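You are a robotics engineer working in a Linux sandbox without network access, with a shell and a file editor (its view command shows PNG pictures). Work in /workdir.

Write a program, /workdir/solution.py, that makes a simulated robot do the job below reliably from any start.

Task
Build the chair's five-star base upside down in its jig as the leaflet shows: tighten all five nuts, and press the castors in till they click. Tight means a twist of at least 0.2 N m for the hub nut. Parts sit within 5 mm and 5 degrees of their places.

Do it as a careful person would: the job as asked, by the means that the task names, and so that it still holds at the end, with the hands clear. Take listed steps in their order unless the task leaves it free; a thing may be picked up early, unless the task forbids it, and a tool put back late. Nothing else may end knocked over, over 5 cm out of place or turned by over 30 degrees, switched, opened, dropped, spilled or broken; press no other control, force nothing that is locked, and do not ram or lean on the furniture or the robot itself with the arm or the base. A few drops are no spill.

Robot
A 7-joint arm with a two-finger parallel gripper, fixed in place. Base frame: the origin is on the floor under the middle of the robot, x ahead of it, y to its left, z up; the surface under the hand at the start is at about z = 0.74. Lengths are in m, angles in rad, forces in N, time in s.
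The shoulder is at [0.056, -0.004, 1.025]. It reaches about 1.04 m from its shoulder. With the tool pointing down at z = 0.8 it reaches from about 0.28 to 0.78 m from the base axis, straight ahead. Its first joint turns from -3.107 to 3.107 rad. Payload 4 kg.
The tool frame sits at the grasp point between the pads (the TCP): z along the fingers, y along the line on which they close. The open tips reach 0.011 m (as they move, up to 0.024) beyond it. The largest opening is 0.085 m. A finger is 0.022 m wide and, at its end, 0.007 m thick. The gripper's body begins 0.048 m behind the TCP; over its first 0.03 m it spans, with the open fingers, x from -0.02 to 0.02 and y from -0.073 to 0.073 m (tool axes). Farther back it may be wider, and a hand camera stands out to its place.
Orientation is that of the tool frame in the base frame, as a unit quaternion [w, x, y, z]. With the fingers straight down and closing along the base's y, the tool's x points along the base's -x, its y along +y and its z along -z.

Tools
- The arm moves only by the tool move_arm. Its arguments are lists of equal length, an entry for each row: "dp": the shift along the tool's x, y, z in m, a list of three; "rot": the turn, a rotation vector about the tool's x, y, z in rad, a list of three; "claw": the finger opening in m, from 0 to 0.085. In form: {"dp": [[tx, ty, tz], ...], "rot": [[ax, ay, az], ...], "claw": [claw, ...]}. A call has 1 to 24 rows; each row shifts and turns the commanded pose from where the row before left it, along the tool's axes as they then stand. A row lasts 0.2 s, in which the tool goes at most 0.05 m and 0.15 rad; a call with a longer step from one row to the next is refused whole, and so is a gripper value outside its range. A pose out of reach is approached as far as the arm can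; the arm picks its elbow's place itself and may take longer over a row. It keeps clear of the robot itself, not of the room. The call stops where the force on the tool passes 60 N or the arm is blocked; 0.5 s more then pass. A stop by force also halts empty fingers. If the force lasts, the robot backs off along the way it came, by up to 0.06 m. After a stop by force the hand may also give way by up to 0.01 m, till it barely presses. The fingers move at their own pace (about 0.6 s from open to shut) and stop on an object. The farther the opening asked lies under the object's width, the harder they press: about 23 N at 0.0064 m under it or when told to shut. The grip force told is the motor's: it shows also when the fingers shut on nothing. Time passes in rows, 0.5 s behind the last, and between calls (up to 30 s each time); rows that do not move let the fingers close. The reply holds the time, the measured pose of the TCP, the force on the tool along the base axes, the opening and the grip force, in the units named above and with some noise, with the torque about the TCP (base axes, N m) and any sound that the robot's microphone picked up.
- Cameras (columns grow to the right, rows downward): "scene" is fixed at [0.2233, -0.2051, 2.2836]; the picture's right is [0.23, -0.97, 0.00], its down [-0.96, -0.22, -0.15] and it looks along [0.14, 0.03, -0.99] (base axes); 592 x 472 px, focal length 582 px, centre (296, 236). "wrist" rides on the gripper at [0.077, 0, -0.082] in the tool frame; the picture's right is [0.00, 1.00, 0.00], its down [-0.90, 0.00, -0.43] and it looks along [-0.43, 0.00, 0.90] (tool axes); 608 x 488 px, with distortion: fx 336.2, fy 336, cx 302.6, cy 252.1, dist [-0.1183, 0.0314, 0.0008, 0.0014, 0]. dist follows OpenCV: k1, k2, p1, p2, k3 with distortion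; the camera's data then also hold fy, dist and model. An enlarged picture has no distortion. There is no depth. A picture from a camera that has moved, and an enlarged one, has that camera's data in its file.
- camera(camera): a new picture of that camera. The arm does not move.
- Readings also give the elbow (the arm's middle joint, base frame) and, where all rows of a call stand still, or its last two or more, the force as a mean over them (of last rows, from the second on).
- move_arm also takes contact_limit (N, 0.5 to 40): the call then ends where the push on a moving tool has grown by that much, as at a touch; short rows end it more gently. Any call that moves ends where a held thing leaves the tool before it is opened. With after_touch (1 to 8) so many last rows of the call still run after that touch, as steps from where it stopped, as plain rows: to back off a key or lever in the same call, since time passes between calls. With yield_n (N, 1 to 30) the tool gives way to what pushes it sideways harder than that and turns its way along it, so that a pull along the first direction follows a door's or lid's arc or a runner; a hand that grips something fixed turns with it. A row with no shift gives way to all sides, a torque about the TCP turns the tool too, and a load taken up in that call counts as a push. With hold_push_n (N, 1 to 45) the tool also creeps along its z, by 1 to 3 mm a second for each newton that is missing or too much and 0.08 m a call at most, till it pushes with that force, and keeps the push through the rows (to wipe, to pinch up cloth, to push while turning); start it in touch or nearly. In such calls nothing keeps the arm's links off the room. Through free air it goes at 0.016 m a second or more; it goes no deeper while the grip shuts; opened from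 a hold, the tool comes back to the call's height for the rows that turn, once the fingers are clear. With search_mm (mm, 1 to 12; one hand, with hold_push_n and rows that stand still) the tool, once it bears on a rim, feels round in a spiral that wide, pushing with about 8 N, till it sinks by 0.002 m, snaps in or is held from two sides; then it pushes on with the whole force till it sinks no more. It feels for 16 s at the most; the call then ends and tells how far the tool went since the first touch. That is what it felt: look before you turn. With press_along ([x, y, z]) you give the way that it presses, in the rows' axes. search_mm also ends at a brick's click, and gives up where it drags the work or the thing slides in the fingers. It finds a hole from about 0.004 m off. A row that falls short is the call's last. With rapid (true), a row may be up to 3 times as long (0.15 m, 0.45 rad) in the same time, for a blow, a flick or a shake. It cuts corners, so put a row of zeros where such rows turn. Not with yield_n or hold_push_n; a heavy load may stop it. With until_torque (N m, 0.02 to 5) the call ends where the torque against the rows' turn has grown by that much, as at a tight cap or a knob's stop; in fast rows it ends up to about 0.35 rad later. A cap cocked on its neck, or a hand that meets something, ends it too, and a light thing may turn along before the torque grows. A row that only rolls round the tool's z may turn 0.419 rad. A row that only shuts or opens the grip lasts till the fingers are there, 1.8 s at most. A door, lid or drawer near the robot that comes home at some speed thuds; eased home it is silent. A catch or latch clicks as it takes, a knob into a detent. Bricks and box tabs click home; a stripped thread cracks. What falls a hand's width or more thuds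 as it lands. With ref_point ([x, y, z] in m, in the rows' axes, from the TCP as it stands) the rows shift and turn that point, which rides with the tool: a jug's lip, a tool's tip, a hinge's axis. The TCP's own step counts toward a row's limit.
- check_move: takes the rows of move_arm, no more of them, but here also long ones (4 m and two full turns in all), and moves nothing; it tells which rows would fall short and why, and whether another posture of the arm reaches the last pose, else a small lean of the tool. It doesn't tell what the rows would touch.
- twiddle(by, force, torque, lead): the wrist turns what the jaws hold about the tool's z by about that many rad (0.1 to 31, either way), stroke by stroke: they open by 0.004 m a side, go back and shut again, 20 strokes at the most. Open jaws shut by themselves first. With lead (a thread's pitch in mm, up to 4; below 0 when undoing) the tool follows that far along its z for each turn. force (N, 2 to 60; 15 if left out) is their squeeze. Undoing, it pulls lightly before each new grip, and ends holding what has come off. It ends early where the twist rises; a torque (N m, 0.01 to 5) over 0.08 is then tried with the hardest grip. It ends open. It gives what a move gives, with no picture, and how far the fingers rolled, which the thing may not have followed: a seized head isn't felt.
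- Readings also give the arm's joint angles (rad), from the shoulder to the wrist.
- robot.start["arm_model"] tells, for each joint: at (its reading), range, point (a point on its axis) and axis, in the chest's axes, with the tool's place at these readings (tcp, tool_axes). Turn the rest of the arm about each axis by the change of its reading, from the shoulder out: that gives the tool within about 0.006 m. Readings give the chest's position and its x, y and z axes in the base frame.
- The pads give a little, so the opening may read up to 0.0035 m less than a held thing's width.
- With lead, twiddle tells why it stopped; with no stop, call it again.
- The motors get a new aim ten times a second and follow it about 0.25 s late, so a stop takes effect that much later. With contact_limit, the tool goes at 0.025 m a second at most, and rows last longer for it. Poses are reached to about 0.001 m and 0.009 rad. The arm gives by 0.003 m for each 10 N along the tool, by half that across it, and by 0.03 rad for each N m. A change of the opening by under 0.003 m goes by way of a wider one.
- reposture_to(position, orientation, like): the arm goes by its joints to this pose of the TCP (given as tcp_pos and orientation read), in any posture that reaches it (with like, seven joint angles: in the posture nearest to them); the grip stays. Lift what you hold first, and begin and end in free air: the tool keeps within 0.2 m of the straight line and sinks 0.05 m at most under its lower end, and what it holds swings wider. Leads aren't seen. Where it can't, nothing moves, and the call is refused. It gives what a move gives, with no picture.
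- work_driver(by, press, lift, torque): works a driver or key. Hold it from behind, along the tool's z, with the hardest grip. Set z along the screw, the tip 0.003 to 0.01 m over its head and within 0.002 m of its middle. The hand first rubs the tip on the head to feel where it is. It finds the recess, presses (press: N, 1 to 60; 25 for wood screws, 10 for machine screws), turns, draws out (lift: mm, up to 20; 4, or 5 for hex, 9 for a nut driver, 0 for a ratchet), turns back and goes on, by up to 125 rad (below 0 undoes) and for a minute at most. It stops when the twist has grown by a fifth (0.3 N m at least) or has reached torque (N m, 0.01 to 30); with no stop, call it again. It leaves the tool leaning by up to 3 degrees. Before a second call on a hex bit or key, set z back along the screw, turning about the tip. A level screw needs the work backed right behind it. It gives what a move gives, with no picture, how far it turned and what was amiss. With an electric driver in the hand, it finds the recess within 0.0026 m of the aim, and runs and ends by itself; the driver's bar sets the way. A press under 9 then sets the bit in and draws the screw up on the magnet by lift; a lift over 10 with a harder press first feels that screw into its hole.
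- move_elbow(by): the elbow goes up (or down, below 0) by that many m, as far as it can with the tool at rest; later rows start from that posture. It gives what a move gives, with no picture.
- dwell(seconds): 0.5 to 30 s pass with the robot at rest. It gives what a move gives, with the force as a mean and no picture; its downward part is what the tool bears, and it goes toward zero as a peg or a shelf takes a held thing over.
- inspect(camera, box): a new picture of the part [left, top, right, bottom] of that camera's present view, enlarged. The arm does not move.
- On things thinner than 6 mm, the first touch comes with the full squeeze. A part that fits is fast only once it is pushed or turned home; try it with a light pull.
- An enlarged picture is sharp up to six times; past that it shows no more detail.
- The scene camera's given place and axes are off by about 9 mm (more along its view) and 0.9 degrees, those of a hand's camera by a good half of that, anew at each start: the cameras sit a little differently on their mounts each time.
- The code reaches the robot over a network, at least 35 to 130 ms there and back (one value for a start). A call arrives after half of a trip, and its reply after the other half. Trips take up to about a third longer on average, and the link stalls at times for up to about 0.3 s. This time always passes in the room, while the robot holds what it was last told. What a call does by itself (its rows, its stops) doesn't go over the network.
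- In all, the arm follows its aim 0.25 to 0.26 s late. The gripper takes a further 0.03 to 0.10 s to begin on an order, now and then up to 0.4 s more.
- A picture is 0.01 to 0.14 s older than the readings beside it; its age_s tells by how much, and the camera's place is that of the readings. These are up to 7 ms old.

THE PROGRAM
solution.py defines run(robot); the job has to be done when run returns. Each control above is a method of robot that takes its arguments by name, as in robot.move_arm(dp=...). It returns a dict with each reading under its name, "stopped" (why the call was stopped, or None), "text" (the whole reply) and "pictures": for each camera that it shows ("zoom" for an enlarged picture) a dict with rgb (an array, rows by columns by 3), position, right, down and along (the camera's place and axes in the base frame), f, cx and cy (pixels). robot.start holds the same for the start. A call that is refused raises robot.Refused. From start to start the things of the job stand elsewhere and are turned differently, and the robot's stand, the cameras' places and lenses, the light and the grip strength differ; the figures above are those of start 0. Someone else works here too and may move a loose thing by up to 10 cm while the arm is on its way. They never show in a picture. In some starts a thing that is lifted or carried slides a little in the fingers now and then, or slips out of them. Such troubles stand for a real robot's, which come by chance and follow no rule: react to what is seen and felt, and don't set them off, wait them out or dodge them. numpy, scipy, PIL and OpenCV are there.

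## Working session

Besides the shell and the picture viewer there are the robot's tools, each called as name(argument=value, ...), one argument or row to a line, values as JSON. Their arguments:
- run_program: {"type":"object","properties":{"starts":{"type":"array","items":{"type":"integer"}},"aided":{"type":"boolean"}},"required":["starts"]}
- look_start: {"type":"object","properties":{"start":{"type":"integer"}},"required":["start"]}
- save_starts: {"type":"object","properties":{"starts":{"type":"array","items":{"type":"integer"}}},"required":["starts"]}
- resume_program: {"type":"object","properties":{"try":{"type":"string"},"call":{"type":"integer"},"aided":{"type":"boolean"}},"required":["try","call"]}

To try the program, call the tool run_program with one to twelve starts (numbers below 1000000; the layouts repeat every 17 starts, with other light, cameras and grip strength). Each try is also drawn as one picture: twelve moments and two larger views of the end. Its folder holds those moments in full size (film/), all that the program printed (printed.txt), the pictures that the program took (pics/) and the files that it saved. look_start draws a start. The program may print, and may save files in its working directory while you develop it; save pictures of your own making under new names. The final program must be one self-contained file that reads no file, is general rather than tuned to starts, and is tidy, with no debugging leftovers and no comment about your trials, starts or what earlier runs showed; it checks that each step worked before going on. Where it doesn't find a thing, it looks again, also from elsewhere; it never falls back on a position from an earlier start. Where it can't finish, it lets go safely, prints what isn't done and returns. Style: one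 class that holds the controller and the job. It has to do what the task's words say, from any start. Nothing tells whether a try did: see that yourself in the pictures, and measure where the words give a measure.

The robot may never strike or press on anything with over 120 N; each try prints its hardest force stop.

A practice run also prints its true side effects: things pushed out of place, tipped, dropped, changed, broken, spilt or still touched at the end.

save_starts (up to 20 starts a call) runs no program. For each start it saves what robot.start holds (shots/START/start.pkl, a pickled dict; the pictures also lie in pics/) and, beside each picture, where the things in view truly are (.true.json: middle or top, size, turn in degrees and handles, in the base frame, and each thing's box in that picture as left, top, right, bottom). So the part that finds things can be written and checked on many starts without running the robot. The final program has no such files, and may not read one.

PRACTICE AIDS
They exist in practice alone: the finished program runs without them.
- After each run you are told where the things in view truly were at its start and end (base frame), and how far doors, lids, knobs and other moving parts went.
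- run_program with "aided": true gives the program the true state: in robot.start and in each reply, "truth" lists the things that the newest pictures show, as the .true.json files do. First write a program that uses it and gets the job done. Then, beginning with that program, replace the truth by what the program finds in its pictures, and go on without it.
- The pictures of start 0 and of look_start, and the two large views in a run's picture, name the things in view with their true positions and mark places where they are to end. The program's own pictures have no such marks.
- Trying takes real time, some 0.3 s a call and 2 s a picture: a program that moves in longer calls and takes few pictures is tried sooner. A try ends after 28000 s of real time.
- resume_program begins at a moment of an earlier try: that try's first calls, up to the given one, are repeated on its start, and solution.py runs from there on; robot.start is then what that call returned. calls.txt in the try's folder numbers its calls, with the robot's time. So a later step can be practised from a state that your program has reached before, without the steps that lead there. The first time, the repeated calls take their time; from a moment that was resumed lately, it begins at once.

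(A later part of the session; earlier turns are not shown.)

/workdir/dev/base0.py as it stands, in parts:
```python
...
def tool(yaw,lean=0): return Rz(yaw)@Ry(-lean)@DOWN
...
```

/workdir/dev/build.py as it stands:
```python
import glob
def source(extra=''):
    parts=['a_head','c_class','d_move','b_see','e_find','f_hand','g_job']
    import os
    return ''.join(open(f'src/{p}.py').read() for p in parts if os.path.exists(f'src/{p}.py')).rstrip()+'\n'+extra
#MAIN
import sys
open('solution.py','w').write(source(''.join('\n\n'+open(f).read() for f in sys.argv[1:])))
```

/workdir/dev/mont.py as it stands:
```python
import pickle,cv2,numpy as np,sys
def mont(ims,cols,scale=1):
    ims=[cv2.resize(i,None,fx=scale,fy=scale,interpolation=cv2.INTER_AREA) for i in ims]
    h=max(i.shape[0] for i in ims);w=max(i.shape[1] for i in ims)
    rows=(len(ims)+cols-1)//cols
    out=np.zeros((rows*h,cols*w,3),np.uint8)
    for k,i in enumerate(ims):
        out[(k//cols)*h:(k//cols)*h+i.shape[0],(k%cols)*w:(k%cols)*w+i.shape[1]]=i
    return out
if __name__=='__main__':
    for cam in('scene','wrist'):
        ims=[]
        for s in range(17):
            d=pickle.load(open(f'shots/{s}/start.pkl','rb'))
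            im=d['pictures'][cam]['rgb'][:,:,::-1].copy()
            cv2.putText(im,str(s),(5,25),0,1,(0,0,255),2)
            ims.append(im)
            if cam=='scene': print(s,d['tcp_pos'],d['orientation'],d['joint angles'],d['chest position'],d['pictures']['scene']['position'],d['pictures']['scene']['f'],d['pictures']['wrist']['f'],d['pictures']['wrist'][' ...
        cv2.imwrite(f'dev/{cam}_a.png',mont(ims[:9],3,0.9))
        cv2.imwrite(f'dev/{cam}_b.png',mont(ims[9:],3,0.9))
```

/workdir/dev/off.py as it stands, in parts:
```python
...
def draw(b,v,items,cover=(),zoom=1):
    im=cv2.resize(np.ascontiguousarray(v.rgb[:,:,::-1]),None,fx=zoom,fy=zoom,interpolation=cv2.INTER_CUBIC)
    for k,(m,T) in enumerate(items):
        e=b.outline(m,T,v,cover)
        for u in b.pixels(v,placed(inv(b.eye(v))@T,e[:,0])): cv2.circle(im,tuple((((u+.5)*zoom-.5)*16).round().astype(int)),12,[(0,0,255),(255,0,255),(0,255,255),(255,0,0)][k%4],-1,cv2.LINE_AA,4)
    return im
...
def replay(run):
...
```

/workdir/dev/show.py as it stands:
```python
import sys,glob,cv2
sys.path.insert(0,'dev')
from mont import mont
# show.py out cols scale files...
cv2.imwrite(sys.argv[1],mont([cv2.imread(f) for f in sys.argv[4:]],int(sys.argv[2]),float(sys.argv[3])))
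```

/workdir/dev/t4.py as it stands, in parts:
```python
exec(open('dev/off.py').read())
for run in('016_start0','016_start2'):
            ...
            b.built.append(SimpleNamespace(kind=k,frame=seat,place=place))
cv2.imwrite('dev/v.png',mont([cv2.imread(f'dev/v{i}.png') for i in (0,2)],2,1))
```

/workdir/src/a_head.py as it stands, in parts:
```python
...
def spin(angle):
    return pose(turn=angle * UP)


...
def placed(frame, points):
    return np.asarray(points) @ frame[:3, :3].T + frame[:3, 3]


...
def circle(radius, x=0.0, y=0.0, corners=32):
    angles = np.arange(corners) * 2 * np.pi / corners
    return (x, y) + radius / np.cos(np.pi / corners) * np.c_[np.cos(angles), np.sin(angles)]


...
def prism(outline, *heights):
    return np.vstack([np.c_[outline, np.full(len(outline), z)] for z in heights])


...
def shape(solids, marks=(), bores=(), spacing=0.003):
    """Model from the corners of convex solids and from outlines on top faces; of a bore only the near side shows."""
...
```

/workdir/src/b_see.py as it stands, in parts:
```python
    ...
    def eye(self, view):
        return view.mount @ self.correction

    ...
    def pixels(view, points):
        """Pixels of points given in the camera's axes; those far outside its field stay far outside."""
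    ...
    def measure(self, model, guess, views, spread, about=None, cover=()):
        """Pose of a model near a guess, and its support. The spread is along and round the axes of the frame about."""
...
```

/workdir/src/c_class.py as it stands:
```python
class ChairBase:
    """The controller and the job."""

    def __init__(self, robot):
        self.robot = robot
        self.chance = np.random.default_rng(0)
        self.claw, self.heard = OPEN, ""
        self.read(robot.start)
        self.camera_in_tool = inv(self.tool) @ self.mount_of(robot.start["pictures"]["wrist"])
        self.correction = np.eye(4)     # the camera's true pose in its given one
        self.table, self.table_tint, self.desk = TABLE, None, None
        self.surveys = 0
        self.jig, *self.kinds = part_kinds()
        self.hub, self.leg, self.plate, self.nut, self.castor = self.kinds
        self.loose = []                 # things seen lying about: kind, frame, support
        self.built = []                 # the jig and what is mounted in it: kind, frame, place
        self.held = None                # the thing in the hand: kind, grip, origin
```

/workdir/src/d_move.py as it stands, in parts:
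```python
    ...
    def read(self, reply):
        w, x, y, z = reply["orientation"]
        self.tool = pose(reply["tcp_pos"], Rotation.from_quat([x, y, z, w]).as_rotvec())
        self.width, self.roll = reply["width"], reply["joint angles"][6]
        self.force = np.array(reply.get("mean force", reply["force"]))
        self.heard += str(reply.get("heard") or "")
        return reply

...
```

```bash
cd /workdir; ls runs | tail -3; head -190 runs/017_start0/printed.txt
```

```text
016_start0
016_start2
017_start0
    hub [(0.723, -0.476, 0.05, 0.85)]
    leg [(0.457, 0.295, 1.61, 0.68), (0.597, 0.275, 1.6, 0.66), (0.522, 0.296, 1.63, 0.65), (0.738, 0.191, 2.05, 0.63), (0.398, 0.238, 1.52, 0.57)]
    clamp plate [(0.481, -0.607, 0.59, 0.73)]
    nut [(0.431, 0.089, 0.02, 0.69), (0.281, -0.037, -0.03, 0.67), (0.4, 0.026, 0.02, 0.66), (0.291, 0.077, 0.0, 0.62), (0.346, 0.09, 0.01, 0.61)]
    castor [(0.328, -0.523, 0.09, 0.81), (0.328, -0.445, 0.0, 0.81), (0.328, -0.606, -0.09, 0.78), (0.329, -0.685, 0.01, 0.76), (0.327, -0.366, -0.09, 0.72)]
   62.0 #26 pick    hub    d [-0.1 -1.8  0. ] r [0.    0.    0.003] 0.7300000190734863 w 0.0719
   78.2 #37 grip    hub    d [ 0.4 -0.1  0.6] r [ 0.003 -0.006  0.005] 0.7799999713897705 w 0.0582
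   91.2 #48 lead    hub    d [ 0.3 -0.6  8.3] r [-0.     0.     0.003] 0.25 w 0.0582
   93.0 #49 lead    hub    d [-0.3 -0.2  5.4] r [ 0.001 -0.001 -0.007] 0.01 w 0.0582
   94.9 #50 lead    hub    d [-0.  -0.2  4.5] r [0.003 0.    0.003] 0.28 w 0.0582
   96.7 #51 lead    hub    d [-0.1 -0.2  4.4] r [0.003 0.    0.003] 0.1 w 0.0582
   98.6 #52 lead    hub    d [0.2 0.3 2.6] r [-0.     0.     0.003] 0.11 w 0.0582
  100.8 #54 low     hub    d [-0.2 -0.3  0.4] r [-0.001  0.001 -0.001] -5.55 w 0.0582
  107.7 #60 review  hub    d [-0.7  0.  -0.4] r [ 0.003 -0.006 -0.001] 0.6899999976158142 w 0.0727
  114.2 #63 pick    leg    d [ 1.2 -0.5  0. ] r [0.    0.    0.004] 0.6800000071525574 w 0.0415
  138.8 #78 grip    leg    d [-0.1  0.7 -0.4] r [ 0.002  0.014 -0.006] 0.6299999952316284 w 0.0278
  138.8 #78 base    hub    d [-0.1 -0.1  0. ] r [0. 0. 0.] 0.7900000214576721 w 0.0278
  147.9 #85 lead    leg    d [-1.4 -0.8 52.9] r [-0.005  0.005  0.004] 0.05 w 0.0278
  149.7 #86 lead    leg    d [-0.6  0.5 50.3] r [ 0.001 -0.002  0.004] 0.06 w 0.0278
  151.6 #87 lead    leg    d [ 0.3  0.1 49.5] r [ 0.001 -0.002 -0.004] -0.01 w 0.0278
  153.4 #88 lead    leg    d [ 0.5 -0.1 48.5] r [ 0.003  0.001 -0.004] 0.03 w 0.0278
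  155.3 #89 lead    leg    d [ 0.1 -0.1 46.9] r [0.002 0.001 0.004] 0.1 w 0.0278
  155.3 #90 grip    leg    d [ 0.2 -0.2 -0.5] r [-0.001  0.009 -0.001] 0.6399999856948853 w 0.0278
  160.2 #92 low     leg    d [0.7 0.2 0.8] r [-0.005  0.003 -0.003] -2.66 w 0.0278
  167.8 #98 base    hub    d [0.2 0.2 0. ] r [0.    0.    0.002] 0.6800000071525574 w 0.0426
  167.8 #98 review  leg    d [ 1.6  1.1 -2.3] r [ 0.024 -0.013 -0.003] 0.699999988079071 w 0.0426
  175.8 #101 pick    leg    d [ 0.8 -0.4  0. ] r [0.    0.    0.003] 0.75 w 0.0426
  193.3 #115 grip    leg    d [-0.1  0.2 -1.2] r [ 0.001  0.015 -0.002] 0.6399999856948853 w 0.0279
  193.3 #115 base    hub    d [0.2 0.5 0. ] r [0.    0.    0.001] 0.9399999976158142 w 0.0279
  206.8 #127 lead    leg    d [-0.4  0.4 52.4] r [-0.002  0.005 -0.003] -0.06 w 0.0279
  208.6 #128 lead    leg    d [-0.5 -0.1 49.9] r [ 0.001 -0.007 -0.003] -0.16 w 0.0279
  210.4 #129 lead    leg    d [ 0.  -0.7 49.9] r [0.004 0.003 0.006] -0.06 w 0.0279
  212.3 #130 lead    leg    d [ 0.2  0.5 47.6] r [-0.001  0.    -0.   ] 0.06 w 0.0279
  214.1 #131 lead    leg    d [ 0.2  0.4 47.6] r [-0.001  0.    -0.   ] 0.03 w 0.0279
  214.1 #132 grip    leg    d [ 0.3 -0.6  0.2] r [-0.     0.005 -0.002] 0.6600000262260437 w 0.0279
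  219.2 #134 low     leg    d [-0.5 -0.2 -0.5] r [ 0.005 -0.003  0.002] -1.64 w 0.0279
  226.8 #140 base    hub    d [ 0.4 -0.4  0. ] r [ 0.     0.    -0.002] 0.7400000095367432 w 0.0425
  226.8 #140 review  leg    d [ 0.5 -0.7 -3.4] r [-0.023 -0.022  0.004] 0.7300000190734863 w 0.0425
  230.4 #142 pick    leg    d [ 0.8 -0.2  0. ] r [0.    0.    0.004] 0.75 w 0.0425
  249.1 #155 grip    leg    d [ 1.6  0.8 -0.1] r [ 0.004  0.028 -0.004] 0.6899999976158142 w 0.0282
  249.1 #155 base    hub    d [-0.4 -0.5  0. ] r [ 0.     0.    -0.002] 0.7799999713897705 w 0.0282
  258.4 #162 lead    leg    d [ 0.7 -0.2 52.1] r [ 0.     0.002 -0.001] 0.2 w 0.0282
  260.3 #163 lead    leg    d [ 0.7 -0.1 51.3] r [ 0.     0.002 -0.001] 0.28 w 0.0282
  262.1 #164 lead    leg    d [-0.2  0.2 49.4] r [-0.002 -0.004 -0.001] 0.85 w 0.0282
  263.9 #165 lead    leg    d [-0.   0.4 47.9] r [-0.002 -0.001 -0.001] 0.77 w 0.0282
  265.8 #166 lead    leg    d [ 0.4 -0.1 47.4] r [-0.002 -0.004 -0.001] 0.72 w 0.0282
  265.8 #167 grip    leg    d [-0.3 -0.2 -3.5] r [-0.001  0.05  -0.002] 0.6499999761581421 w 0.0282
  267.5 #169 grip    leg    d [ 0.   0.5 -0. ] r [-0.    -0.001 -0.001] 0.6700000166893005 w 0.0282
  267.5 #169 base    hub    d [-0.6  0.6  0. ] r [ 0.     0.    -0.005] 0.7400000095367432 w 0.0282
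  273.3 #172 lead    leg    d [-0.2  0.1 52.2] r [-0.002 -0.001  0.003] -0.21 w 0.0282
  275.1 #173 lead    leg    d [-0.4  0.1 50.8] r [-0.003  0.002  0.003] -0.01 w 0.0282
  277.0 #174 lead    leg    d [ 0.2  0.5 48.9] r [ 0.004 -0.006 -0.004] -0.32 w 0.0282
  278.9 #175 lead    leg    d [-0.1 -0.4 48.5] r [0.003 0.003 0.001] -0.26 w 0.0282
  280.7 #176 lead    leg    d [-0.1 -0.2 46.4] r [-0.007 -0.     0.001] 0.62 w 0.0282
  280.7 #177 grip    leg    d [ 0.1 -0.4 -1. ] r [-0.001  0.01   0.002] 0.6499999761581421 w 0.0282
  285.8 #179 low     leg    d [-0.7  0.   0.2] r [ 0.003  0.007 -0.003] -2.77 w 0.0282
  293.6 #185 base    hub    d [-0.3 -0.6  0. ] r [0. 0. 0.] 0.7400000095367432 w 0.0424
  293.6 #185 review  leg    d [-0.1 -1.  -1.3] r [ 0.02  -0.009 -0.008] 0.7099999785423279 w 0.0424
  298.7 #187 pick    leg    d [ 0.4 -0.1  0. ] r [0.    0.    0.004] 0.7200000286102295 w 0.0424
  311.6 #195 grip    leg    d [ 0.6 -1.  -0.7] r [-0.     0.013 -0.008] 0.6299999952316284 w 0.0281
  311.6 #195 base    hub    d [1.1 0.5 0. ] r [0.    0.    0.004] 0.9800000190734863 w 0.0281
  319.1 #200 lead    leg    d [ 0.  -0.1 52.3] r [-0.001 -0.003  0.   ] -0.13 w 0.0281
  321.0 #201 lead    leg    d [ 0.3  0.  51.4] r [0.001 0.008 0.   ] -0.11 w 0.0281
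  322.9 #202 lead    leg    d [ 0.5 -0.1 49.8] r [-0.002 -0.001  0.   ] -0.05 w 0.0281
  324.7 #203 lead    leg    d [ 0.4 -0.2 48. ] r [-0.002 -0.001  0.   ] 0.14 w 0.0281
  326.5 #204 lead    leg    d [ 0.6  0.6 47.2] r [-0.002 -0.001  0.002] 0.01 w 0.0281
  326.5 #205 grip    leg    d [0.2 0.  0. ] r [-0.     0.004  0.002] 0.6600000262260437 w 0.0281
  331.5 #207 low     leg    d [-0.6 -0.6  0.4] r [ 0.001  0.002 -0.002] -2.81 w 0.0281
  338.7 #213 base    hub    d [ 0.2 -0.1  0. ] r [0.    0.    0.001] 0.7300000190734863 w 0.0425
  338.7 #213 review  leg    d [-0.4 -0.2 -0.7] r [-0.003 -0.008 -0.002] 0.75 w 0.0425
  343.0 #215 pick    leg    d [9.4 1.8 0. ] r [0.    0.    0.003] 0.5199999809265137 w 0.0425
  347.0 #217   move_arm: heard None stopped stopped in row 2: the force on the tool changed by as much as was asked; the commanded pose now lies on the row's line, as far along as the tool got F [-0.1, 0.6, 1.1]
leg 3: the fingers met something above the leg
    hub []
    leg [(0.45, 0.294, 1.61, 0.7)]
    clamp plate [(0.482, -0.607, 0.59, 0.64)]
    nut [(0.347, 0.089, -0.01, 0.75), (0.401, 0.026, 0.01, 0.72), (0.291, 0.077, -0.02, 0.72), (0.282, -0.037, 0.04, 0.67), (0.431, 0.089, 0.03, 0.65)]
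    castor [(0.327, -0.366, -0.08, 0.74), (0.329, -0.685, -0.0, 0.66), (0.328, -0.445, -0.0, 0.66), (0.329, -0.606, -0.09, 0.62), (0.329, -0.524, 0.09, 0.61)]
  391.3 #234 pick    leg    d [-0.4 -0.3  0. ] r [0.    0.    0.003] 0.7599999904632568 w 0.0421
  408.9 #247 grip    leg    d [ 1.9 -0.4 -0.3] r [-0.004  0.029 -0.003] 0.6800000071525574 w 0.0280
  408.9 #247 base    hub    d [-0.4  0.2  0. ] r [0.    0.    0.001] 0.8999999761581421 w 0.0280
  415.4 #251 lead    leg    d [ 1.2 -0.4 52.4] r [-0.     0.001  0.001] -0.01 w 0.0280
  417.3 #252 lead    leg    d [-0.4  0.4 50.8] r [-0.     0.001  0.001] 0.37 w 0.0280
  419.1 #253 lead    leg    d [ 0.3  0.2 48.6] r [ 0.001 -0.007  0.001] 0.2 w 0.0280
  421.0 #254 lead    leg    d [ 0.1  0.1 49. ] r [-0.     0.007  0.001] -0.07 w 0.0280
  422.8 #255 lead    leg    d [ 0.2  0.2 46.2] r [ 0.001 -0.003  0.001] -0.01 w 0.0280
  422.8 #256 grip    leg    d [-0.1  0.2 -0.9] r [-0.     0.008  0.   ] 0.6299999952316284 w 0.0280
  427.8 #258 low     leg    d [0.1 0.3 0. ] r [ 0.002 -0.001  0.003] -2.14 w 0.0280
  435.0 #264 base    hub    d [-0.4 -0.   0. ] r [ 0.     0.    -0.003] 0.7799999713897705 w 0.0422
  435.0 #264 review  leg    d [-0.7  0.5 -1.2] r [-0.001 -0.012  0.008] 0.6600000262260437 w 0.0422
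  441.2 #267 pick    clamp plate d [-1.2 -1.3  0. ] r [0.    0.    0.002] 0.7200000286102295 w 0.0723
  459.4 #280 grip    clamp plate d [0.5 0.  0.2] r [ 0.006 -0.003 -0.014] 0.8399999737739563 w 0.0563
  459.4 #280 base    hub    d [0. 0. 0.] r [ 0.  0. -0.] 0.0 w 0.0563
  471.3 #290 lead    clamp plate d [-0.1 -0.4 20.2] r [-0.005  0.001  0.003] -0.07 w 0.0563
  473.2 #291 lead    clamp plate d [-0.2 -0.  19.6] r [0.003 0.    0.005] 0.25 w 0.0563
  475.0 #292 lead    clamp plate d [-0.2  0.2 17.2] r [ 0.004  0.002 -0.004] -0.16 w 0.0563
  476.9 #293 lead    clamp plate d [-0.2  0.2 16. ] r [ 0.003 -0.    -0.005] 0.0 w 0.0563
  478.7 #294 lead    clamp plate d [ 0.1 -0.1 15. ] r [-0.003 -0.004  0.003] -0.23 w 0.0563
  481.6 #296 low     clamp plate d [ 0.6  0.1 -0.1] r [-0.     0.003 -0.008] -1.82 w 0.0563
  488.4 #302 base    hub    d [ 0.2 -0.4  0. ] r [ 0.    0.   -0.01] 0.550000011920929 w 0.0724
  488.4 #302 review  clamp plate d [-0.1  0.5 -0.6] r [-0.015 -0.011  0.003] 0.9100000262260437 w 0.0724
  495.1 #305 pick    nut    d [0.2 0.1 0. ] r [ 0.     0.    -0.004] 0.5 w 0.0380
  507.4 #313 grip    nut    d [-3.8 -0.1  2.5] r [0.    0.021 0.024] 0.7099999785423279 w 0.0259
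  507.4 #313 base    hub    d [-0.2 -0.3  0. ] r [0.    0.    0.011] 0.6600000262260437 w 0.0259
  518.9 #323 lead    nut    d [ 0.6 -0.3  6.4] r [-0.004 -0.004 -0.002] -0.26 w 0.0259
  520.8 #324 lead    nut    d [ 0.7 -0.3  6.4] r [-0.004 -0.004 -0.002] -0.32 w 0.0259
  522.6 #325 lead    nut    d [-0.8  0.4  4.3] r [0.003 0.001 0.008] -0.28 w 0.0259
  524.4 #326 lead    nut    d [-0.4  0.3  3.4] r [0.002 0.003 0.   ] 1.1 w 0.0259
  526.3 #327 lead    nut    d [ 0.1 -0.   3.4] r [ 0.005  0.001 -0.   ] 3.69 w 0.0259
  527.5 #329 grip    nut    d [0.5 0.3 0.1] r [0.    0.001 0.026] 0.7699999809265137 w 0.0259
  527.5 #329 base    hub    d [ 0.3 -0.2  0. ] r [0.    0.    0.004] 0.6800000071525574 w 0.0259
  535.6 #335 lead    nut    d [ 0.2 -0.1  7.4] r [-0.003 -0.002  0.   ] -0.14 w 0.0259
  537.4 #336 lead    nut    d [0.3 0.2 6.4] r [0.002 0.001 0.002] 0.33 w 0.0259
  539.2 #337 lead    nut    d [-0.5 -0.1  4.5] r [0.002 0.001 0.002] -0.04 w 0.0259
  541.8 #338 lead    nut    d [0.5 0.2 3.6] r [0.    0.001 0.   ] 1.28 w 0.0259
  543.7 #339 lead    nut    d [0.4 0.7 3.6] r [-0.001  0.003 -0.008] 5.14 w 0.0259
  544.9 #341 grip    nut    d [-0.3 -0.3 -0.1] r [-0.    -0.     0.022] 0.7300000190734863 w 0.0259
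  544.9 #341 base    hub    d [0.2 0.1 0. ] r [ 0.     0.    -0.001] 0.5699999928474426 w 0.0259
  551.4 #345 lead    nut    d [-0.3 -0.   6.9] r [ 0.002 -0.    -0.   ] -0.05 w 0.0259
  553.2 #346 lead    nut    d [-0.3 -0.1  5.9] r [ 0.002 -0.    -0.   ] 0.02 w 0.0259
  555.1 #347 lead    nut    d [0.8 0.1 5.1] r [ 0.002 -0.002 -0.   ] 0.18 w 0.0259
  557.0 #348 lead    nut    d [ 0.1 -0.7  3.9] r [-0.002  0.004 -0.   ] 2.38 w 0.0259
  558.2 #350 grip    nut    d [0.3 0.2 0.1] r [-0.     0.001  0.018] 0.7799999713897705 w 0.0259
  558.2 #350 base    hub    d [ 0.3 -0.2  0. ] r [ 0.     0.    -0.001] 0.5699999928474426 w 0.0259
  568.7 #359 lead    nut    d [-0.3 -0.2  6.6] r [-0.001 -0.    -0.004] -0.24 w 0.0259
  570.5 #360 lead    nut    d [-0.2 -0.   5.4] r [-0.001 -0.     0.004] -0.19 w 0.0259
  572.4 #361 lead    nut    d [-0.2 -0.   5.4] r [-0.001 -0.     0.004] -0.16 w 0.0259
  574.2 #362 lead    nut    d [0.3 0.1 3.6] r [ 0.     0.    -0.004] 2.43 w 0.0259
  575.5 #364 grip    nut    d [-0.2  0.  -0. ] r [-0.    -0.     0.017] 0.7900000214576721 w 0.0259
  575.5 #364 base    hub    d [-0.6 -0.1  0. ] r [0.    0.    0.002] 0.699999988079071 w 0.0259
  587.7 #375 lead    nut    d [ 0.5 -0.5  6.9] r [ 0.005 -0.006 -0.   ] -0.29 w 0.0259
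  589.6 #376 lead    nut    d [0.1 0.5 5.8] r [-0.002 -0.     0.   ] 0.38 w 0.0259
  591.4 #377 lead    nut    d [-0.4 -0.8  4.6] r [-0.002 -0.     0.   ] 0.03 w 0.0259
  593.2 #378 lead    nut    d [0.4 0.4 3.8] r [-0.002 -0.     0.   ] 0.7 w 0.0259
  595.1 #379 lead    nut    d [0.6 0.3 3.6] r [-0.001 -0.002  0.   ] 4.75 w 0.0259
  596.4 #381 grip    nut    d [-0.2 -0.3 -0. ] r [-0.    -0.     0.007] 0.75 w 0.0259
  596.4 #381 base    hub    d [0.2 0.4 0. ] r [ 0.     0.    -0.001] 0.5600000023841858 w 0.0259
  601.9 #384 lead    nut    d [-0.  -0.1  8.1] r [ 0.006  0.001 -0.   ] -0.16 w 0.0259
  603.7 #385 lead    nut    d [-0.2  0.9  6.1] r [ 0.    -0.005 -0.   ] -0.08 w 0.0259
  605.6 #386 lead    nut    d [0.  0.7 4.1] r [-0.001  0.001  0.002] -0.27 w 0.0259
  607.4 #387 lead    nut    d [-0.6 -0.9  3.8] r [-0.001  0.001  0.002] 0.84 w 0.0259
  609.2 #388 lead    nut    d [ 0.5 -1.   3.8] r [-0.002  0.     0.   ] 3.87 w 0.0259
nut 1: the nut did not go in
    hub []
    leg []
    clamp plate []
    nut [(0.293, 0.077, 0.06, 0.78), (0.282, -0.038, 0.01, 0.75), (0.348, 0.09, 0.02, 0.7), (0.4, 0.026, 0.0, 0.64), (0.619, -0.022, 0.02, 0.59)]
    castor [(0.339, -0.445, -3.13, 0.72), (0.329, -0.523, 0.1, 0.72), (0.328, -0.367, -0.07, 0.7), (0.846, 0.074, -1.52, 0.48), (0.329, -0.685, -0.0, 0.66)]
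  651.2 #407 pick    nut    d [ 2.1 -1.6  0. ] r [ 0.     0.    -0.006] 0.5299999713897705 w 0.0383
  667.1 #421 grip    nut    d [-3.4  0.   2.4] r [-0.001  0.025  0.018] 0.7900000214576721 w 0.0260
  667.1 #421 base    hub    d [-0.6 -0.2  0. ] r [0.    0.    0.001] 0.699999988079071 w 0.0260
  675.2 #427 lead    nut    d [0.1 0.4 6.5] r [0.001 0.002 0.002] 0.14 w 0.0260
  677.0 #428 lead    nut    d [0.3 0.5 6.5] r [ 0.001  0.002 -0.008] 0.08 w 0.0260
  678.9 #429 lead    nut    d [ 0.4 -0.6  4. ] r [-0.007 -0.005  0.   ] 0.56 w 0.0260
  680.7 #430 lead    nut    d [ 0.5 -0.3  3.9] r [ 0.002 -0.     0.002] 2.34 w 0.0260
  681.9 #432 grip    nut    d [ 0.2 -0.1  0.1] r [0.    0.002 0.01 ] 0.75 w 0.0260
  681.9 #432 base    hub    d [ 0.5 -0.   0. ] r [ 0.  0. -0.] 0.6100000143051147 w 0.0260
  687.4 #435 lead    nut    d [-0.2 -0.   7.8] r [ 0.002 -0.002 -0.   ] -0.07 w 0.0260
  689.3 #436 lead    nut    d [-0.6  0.5  4.5] r [ 0.002 -0.002 -0.   ] 0.04 w 0.0260
  691.1 #437 lead    nut    d [-0.9  0.4  4.5] r [-0.005  0.007 -0.002] 0.0 w 0.0260
  693.0 #438 lead    nut    d [ 0.5 -0.7  3.9] r [ 0.002 -0.002 -0.   ] 2.09 w 0.0260
  694.3 #440 grip    nut    d [0.1 0.1 0. ] r [ 0.    -0.     0.008] 0.7599999904632568 w 0.0260
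  694.3 #440 base    hub    d [ 0.6 -0.1  0. ] r [ 0.     0.    -0.001] 0.550000011920929 w 0.0260
  704.0 #447 lead    nut    d [-0.1  0.2  7.7] r [-0.004  0.005 -0.002] -0.13 w 0.0260
  705.8 #448 lead    nut    d [0.  0.4 5.6] r [ 0.002 -0.001 -0.   ] -0.07 w 0.0260
  707.7 #449 lead    nut    d [0.  0.5 4. ] r [ 0.002 -0.001 -0.   ] 0.39 w 0.0260
  709.6 #450 lead    nut    d [0.  0.5 4. ] r [ 0.002 -0.001 -0.   ] 0.12 w 0.0260
  711.4 #451 lead    nut    d [-0.1 -0.2  3.9] r [-0.009 -0.001  0.   ] 3.27 w 0.0260
  712.7 #453 grip    nut    d [-0.  0. -0.] r [ 0.    -0.     0.001] 0.7599999904632568 w 0.0260
  712.7 #453 base    hub    d [-0.3 -0.   0. ] r [ 0.  0. -0.] 0.5600000023841858 w 0.0260
  720.8 #459 lead    nut    d [0.4 0.2 6.8] r [ 0.005 -0.004 -0.   ] -0.16 w 0.0260
  722.7 #460 lead    nut    d [-0.8 -0.4  5.8] r [-0.008 -0.002  0.008] -0.16 w 0.0260
  724.5 #461 lead    nut    d [0.2 0.2 4.8] r [ 0.     0.005 -0.   ] 0.01 w 0.0260
  726.4 #462 lead    nut    d [-0.2  0.1  3.9] r [-0.002  0.004 -0.   ] 1.84 w 0.0260
  727.6 #464 grip    nut    d [-0.2 -0.2 -0.1] r [-0.    -0.002  0.002] 0.7699999809265137 w 0.0260
  727.6 #464 base    hub    d [0.  0.2 0. ] r [ 0.  0. -0.] 0.5799999833106995 w 0.0260
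  733.1 #467 lead    nut    d [ 0.  -0.2  7. ] r [-0.001  0.002  0.   ] 0.24 w 0.0260
  734.9 #468 lead    nut    d [-0.1 -0.   5.1] r [ 0.005 -0.004 -0.   ] -0.02 w 0.0260
  736.8 #469 lead    nut    d [-0.5 -0.   4.9] r [-0.001  0.002  0.   ] 0.12 w 0.0260
  738.6 #470 lead    nut    d [-0.1 -0.2  4.1] r [-0.001  0.002  0.   ] 0.89 w 0.0260
  740.5 #471 lead    nut    d [ 0.1 -0.2  4.1] r [-0.001  0.002  0.   ] 5.16 w 0.0260
  741.9 #473 grip    nut    d [-0.1  0.5 -0.1] r [-0.    -0.001  0.001] 0.800000011920929 w 0.0260
  741.9 #473 base    hub    d [ 0.  -0.3  0. ] r [0. 0. 0.] 0.550000011920929 w 0.0260
  756.2 #486 lead    nut    d [0.5 0.  6.7] r [-0.    -0.001 -0.   ] 0.06 w 0.0260
  758.1 #487 lead    nut    d [0.5 0.  5.8] r [-0.001  0.001 -0.   ] 0.01 w 0.0260
  759.9 #488 lead    nut    d [-0.7  0.   4.4] r [ 0.001  0.001 -0.   ] 0.31 w 0.0260
  761.7 #489 lead    nut    d [-0.5 -0.1  4.1] r [-0.    -0.001 -0.   ] 1.99 w 0.0260
nut 1: the nut did not go in
    hub []
    leg []
```

View /workdir/runs/017_start0/film.png

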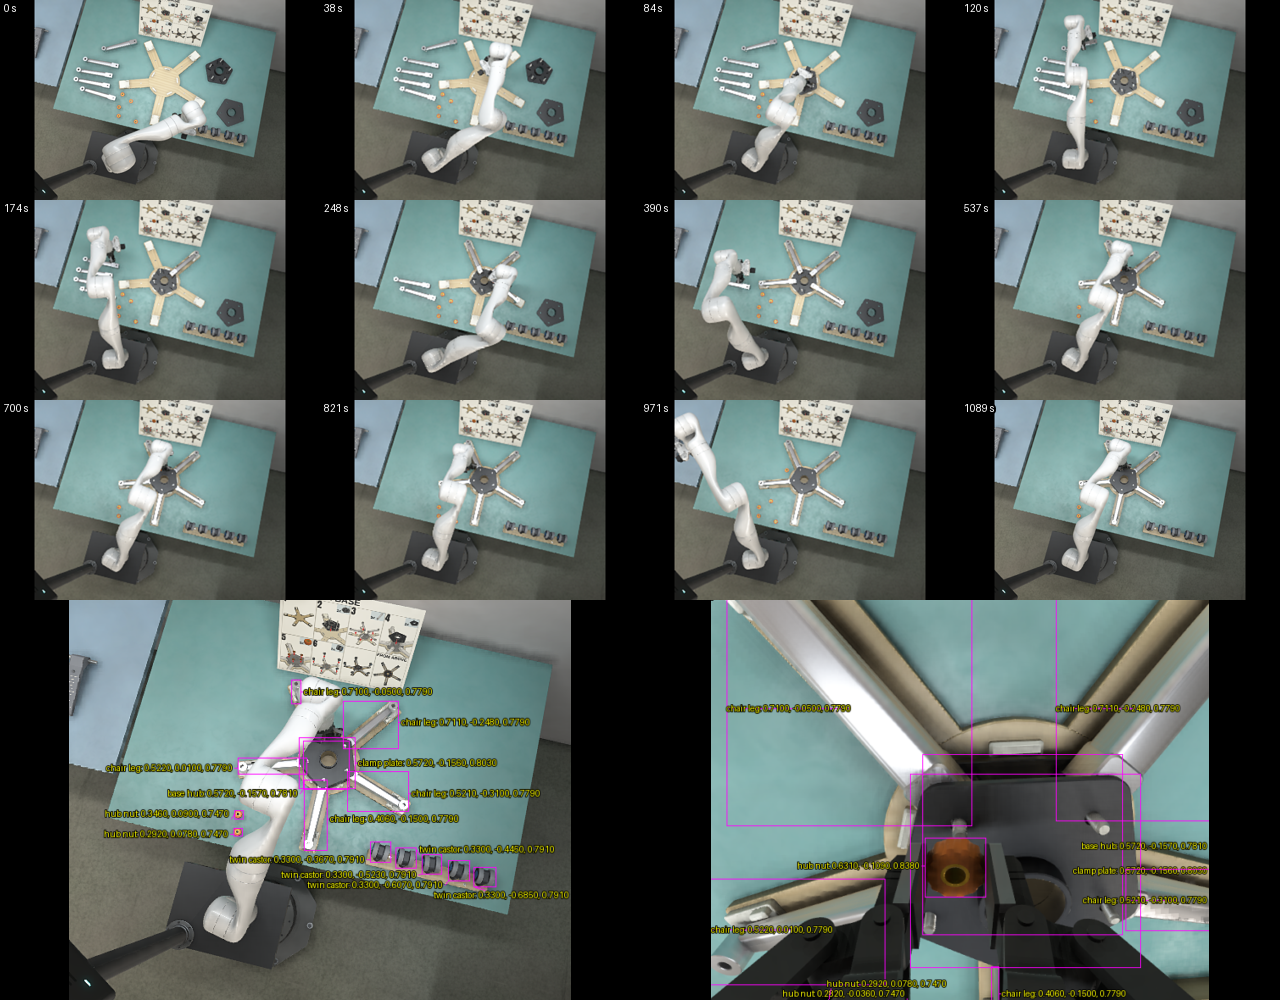

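```bash
cd /workdir; cat > dev/notes.py <<'E'
# notes.py run out idx... | list
exec(open('dev/off.py').read())
run=sys.argv[1];b,V,st=replay(run);K={k.name:k for k in b.kinds}
if len(sys.argv)==2:
    for i,n in enumerate(st['notes']):
        if n['tag'] not in('lead','low','click'): print(i,n['tag'],n['kind'],'pic',n['pic'],'call',st['calls'][n['pic']])
else:
    ims=[]
    for c in sys.argv[2:]:
        c=int(c);p=st['calls'].index(c);v=V[p];it=[]
        for n in st['notes']:
            if n['pic']==p and n['tag'] in('pick','grip','base','review') or n['pic']==p+1 and n['tag']=='review':
                it.append((K[n['kind']].model,v.tool@n['a'] if n['tag']=='grip' else n['a']))
        im=draw(b,v,it,zoom=1.3);cv2.putText(im,str(c),(5,25),0,1,(0,0,255),2);ims.append(im)
    cv2.imwrite('dev/v.png',mont(ims,min(len(ims),2 if len(ims)<5 else 3),1 if len(ims)<5 else .75))
E
python3 dev/notes.py 017_start0 187 215 305 313
```

```text
(no output)
```

View /workdir/dev/v.png

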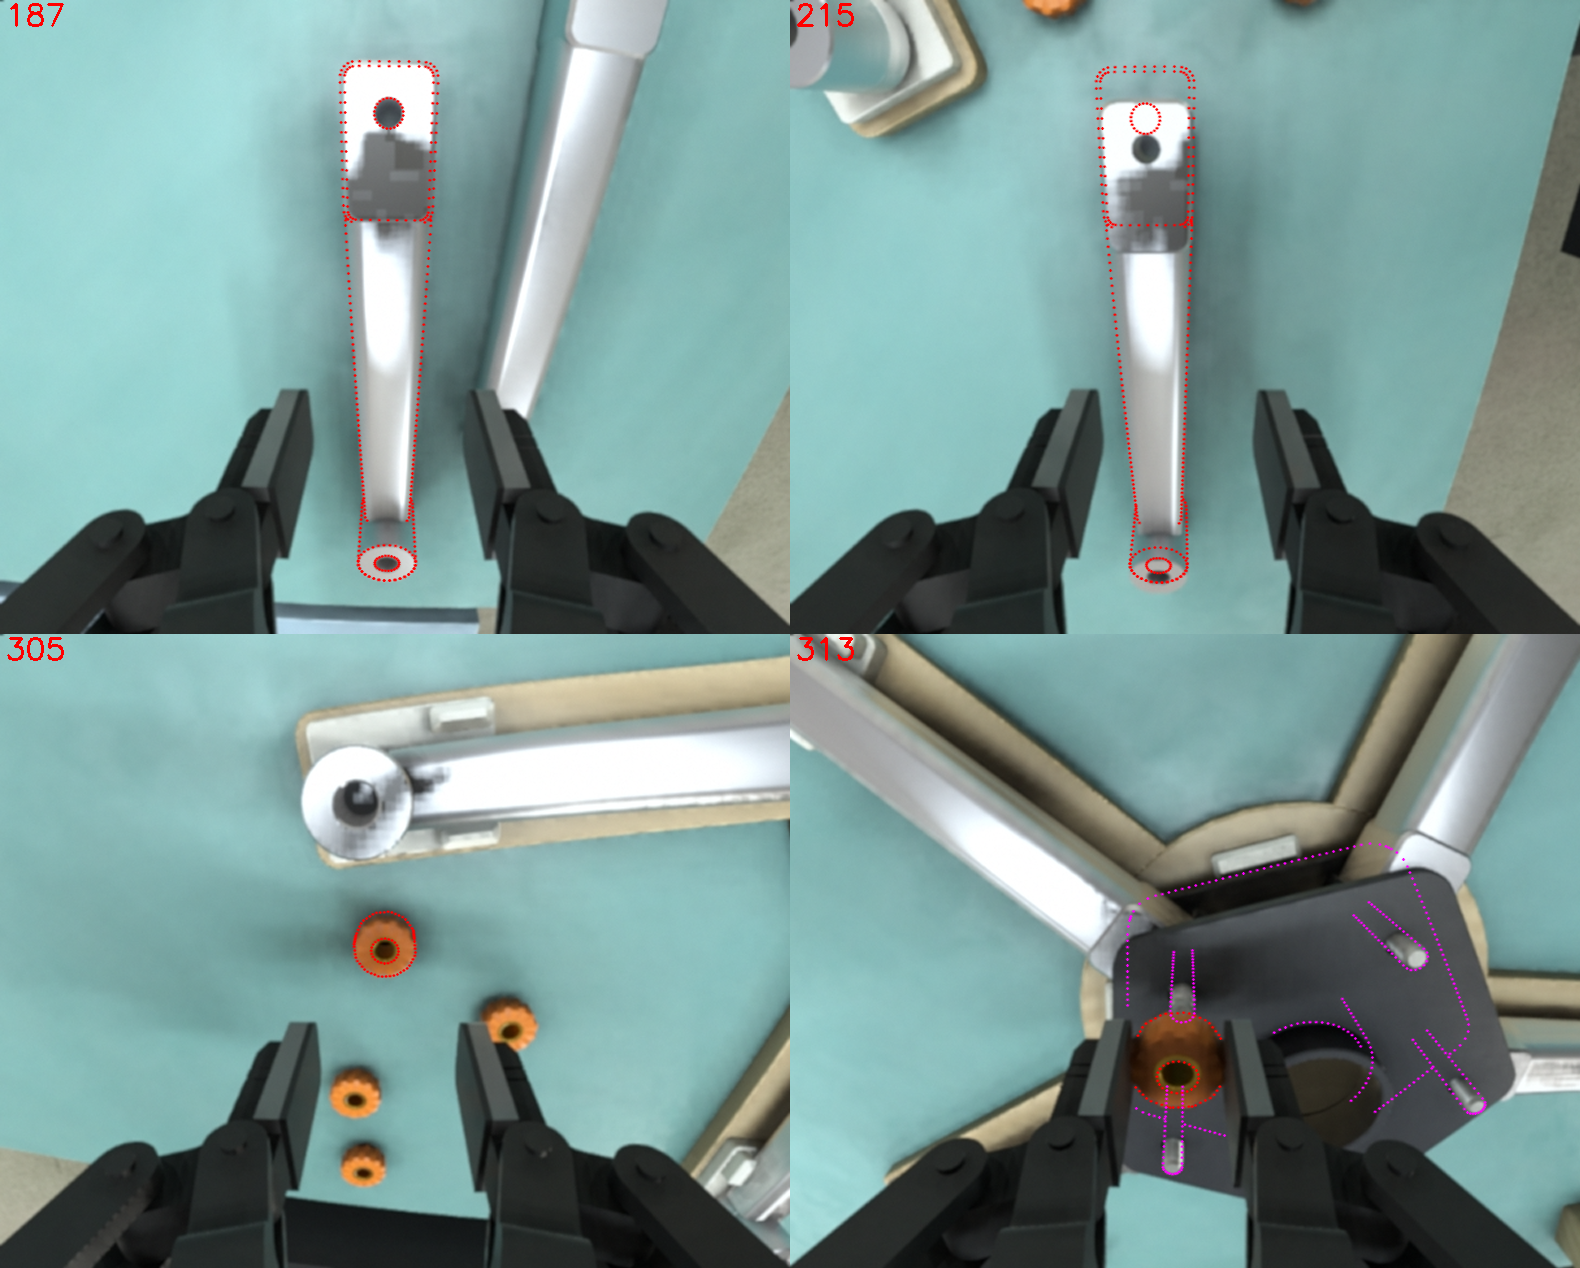

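```bash
cd /workdir; cat > dev/t5.py <<'E'
exec(open('dev/off.py').read())
b,V,st=replay('017_start0');ims=[]
N=[n for n in st['notes'] if n['kind']=='nut' and n['tag'] in('pick','grip')]
for n in [N[0],N[1],N[2],N[7],N[8],N[9]]:
    v=V[n['pic']];T=v.tool@n['b'] if n['tag']=='grip' else n['a']
    if n['tag']=='grip' and n is not N[1] and n is not N[8]: T=v.tool@n['a']
    u=b.pixels(v,placed(inv(b.eye(v))@T,[(0,0,.007)]))[0].round().astype(int);z=5;r=52
    for it in([],[(b.nut.model,T)]):
        im=draw(b,v,it,zoom=z)[(u[1]-r)*z:(u[1]+r)*z,(u[0]-r)*z:(u[0]+r)*z];ims.append(np.clip(im*1.0,0,255).astype(np.uint8))
cv2.imwrite('dev/v.png',mont(ims,4,.8))
E
python3 dev/t5.py; ls runs/013_start0/pics runs/012_start0/pics | grep png
```

```text
176_wrist.png
181_wrist.png
184_wrist.png
186_wrist.png
187_zoom.png
190_wrist.png
192_wrist.png
196_wrist.png
219_wrist.png
222_wrist.png
225_wrist.png
228_wrist.pngls: cannot access 'runs/012_start0/pics': No such file or directory
```

View /workdir/dev/v.png

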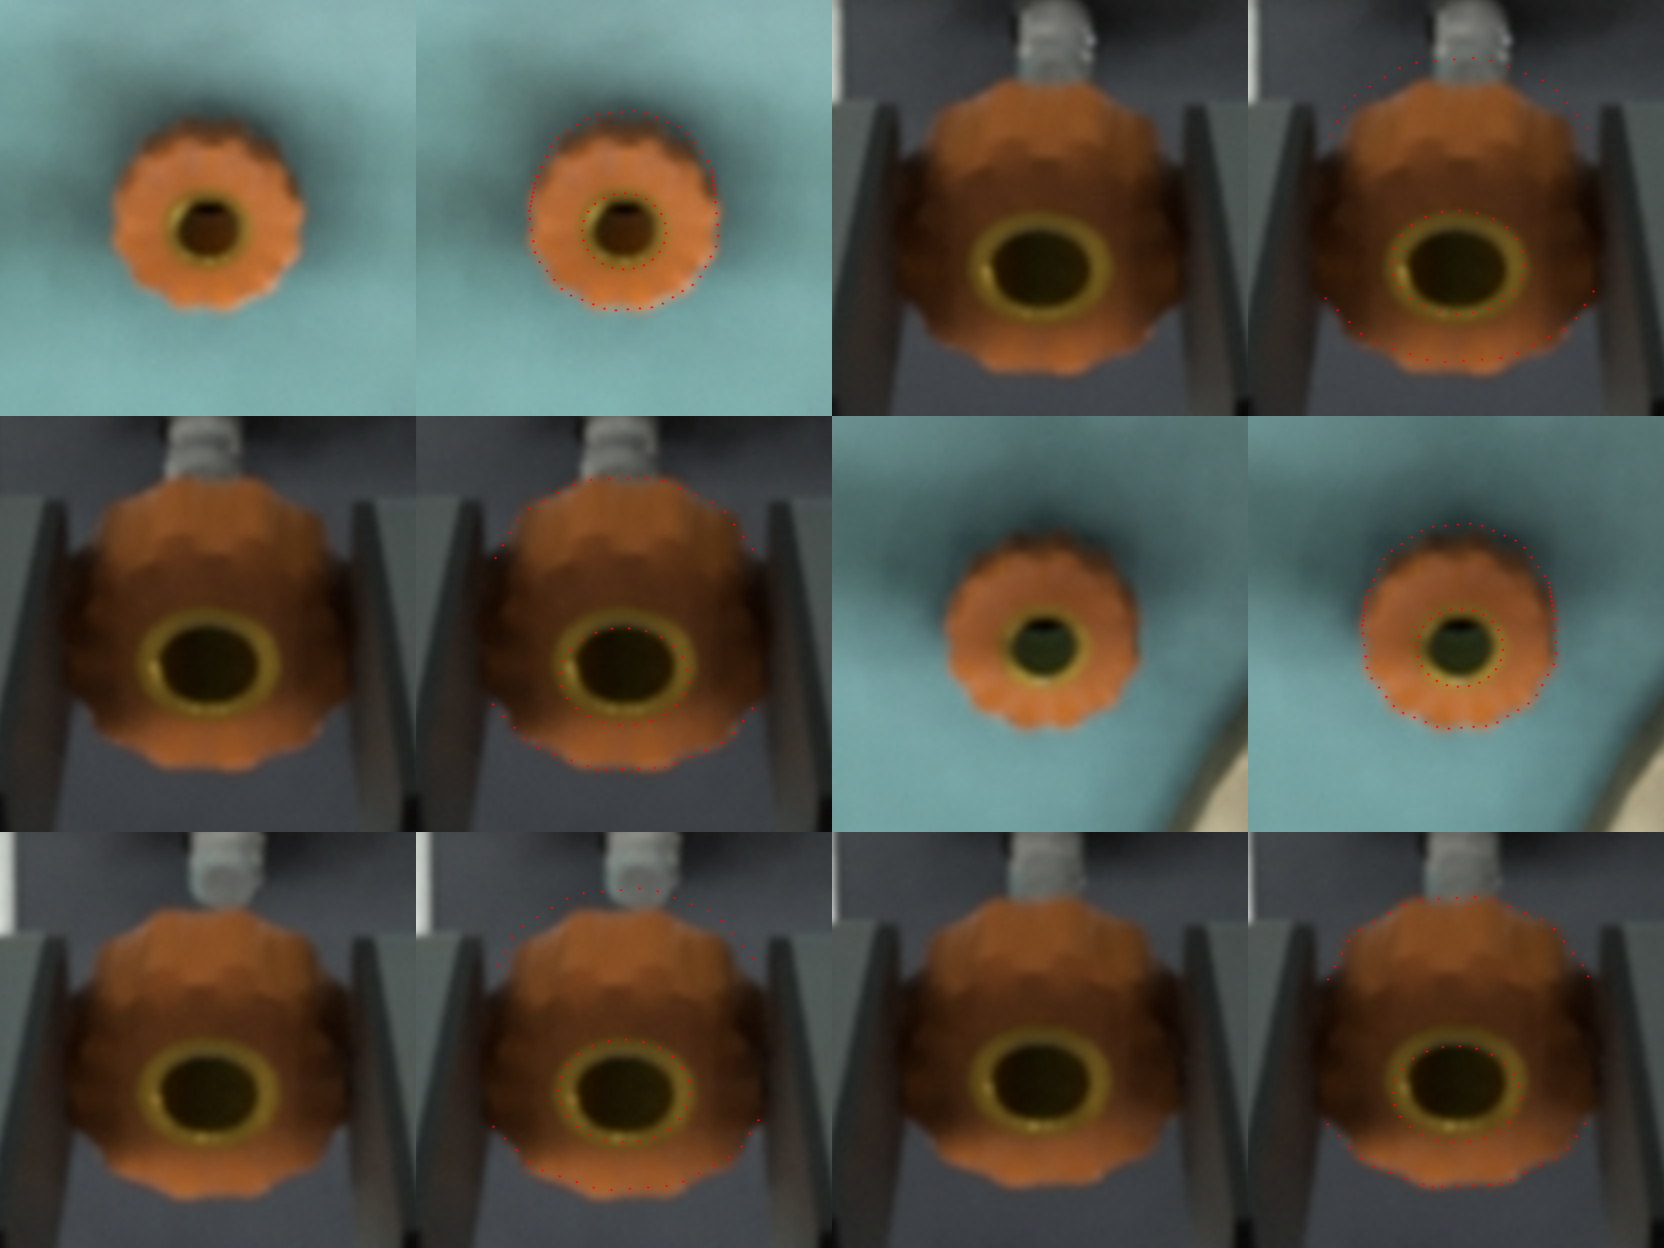

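```bash
cd /workdir; cat > dev/t6.py <<'E'
exec(open('dev/off.py').read())
from scipy.optimize import minimize
b,V,st=replay('017_start0');ims=[]
N=[n for n in st['notes'] if n['kind']=='nut' and n['tag'] in('pick','grip')]
obs=[]
for i,n in enumerate(N):
    v=V[n['pic']]
    if n['tag']=='pick': obs.append((v,n['a'],'p'));first=True
    elif first: obs.append((v,v.tool@n['b']@spin(0),'g'));first=False
def model(r,z0,z1,rt,rb,ri):
    body=np.vstack([prism(circle(r,corners=12),z0,z1),prism(circle(rt,corners=12),0.014)])
    return shape([body],marks=[prism(circle(rb,corners=24),.014),prism(circle(ri,corners=24),.014)],spacing=.0015)
def score(p,say=False):
    m=model(*p);tot=0
    for v,T,t in obs:
        b.chance=np.random.default_rng(0)
        F,s=b.measure(m,T,[v],(.002,.002,0,0,0,.26));tot+=s
        if say:
            F2,s2=b.measure(m,F,[v],(.003,.003,.003,0,0,.1))
            print(t,((inv(v.tool)@F)[:3,3]-(inv(v.tool)@T)[:3,3])*1000,round(s,2),'free z',(F2[:3,3]-F[:3,3])*1000)
            u=b.pixels(v,placed(inv(b.eye(v))@F,[(0,0,.007)]))[0].round().astype(int);z=5;r=52
            ims.append(draw(b,v,[(m,F)],zoom=z)[(u[1]-r)*z:(u[1]+r)*z,(u[0]-r)*z:(u[0]+r)*z])
    return tot/len(obs)
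p=np.array([.0125,.003,.0135,.0115,.0059,.0042]);best=score(p);print(best)
for step in(.0006,.0003):
  for rep in range(2):
    for k in range(6):
        for d in(1,-1):
            while True:
                q=p.copy();q[k]+=d*step
                if q[2]>.01395 or q[3]>=q[0]: break
                s=score(q)
                if s>best+.002: best,p=s,q
                else: break
    print(best,p*1000)
score(p,True);cv2.imwrite('dev/v.png',mont(ims,4,.8))
E
time python3 dev/t6.py; python3 dev/show.py dev/v1.png 2 1.2 runs/013_start0/pics/187_zoom.png runs/013_start0/pics/228_wrist.png
```

```text
0.64784396
0.7135475 [11.9  3.  13.5 11.5  5.9  4.2]
0.7135475 [11.9  3.  13.5 11.5  5.9  4.2]
0.7680501 [12.2  4.2 13.5 11.5  5.9  4.2]
0.7680501 [12.2  4.2 13.5 11.5  5.9  4.2]
p [ 0.4437  0.0262 -0.0036] 0.71 free z [0.1189 0.0132 0.2195]
g [-0.5875 -0.1034  0.0019] 0.86 free z [ 0.2888 -0.0831  0.3611]
p [ 0.1979  0.0721 -0.0014] 0.7 free z [0.1182 0.0315 0.2466]
g [-0.2509  0.0482 -0.0005] 0.85 free z [ 0.2239 -0.0631  0.2842]
p [0.2233 0.0274 0.0004] 0.68 free z [0.1091 0.0165 0.2375]
g [ 0.615  -0.1206  0.0022] 0.82 free z [ 0.1161 -0.0261  0.1353]
p [ 0.2249  0.0656 -0.0009] 0.74 free z [ 0.1122 -0.0264  0.2525]
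g [-0.0101  0.1215  0.0002] 0.79 free z [ 0.331  -0.0215  0.4105]
real	0m15.557s
user	0m15.033s
sys	0m0.779s
```

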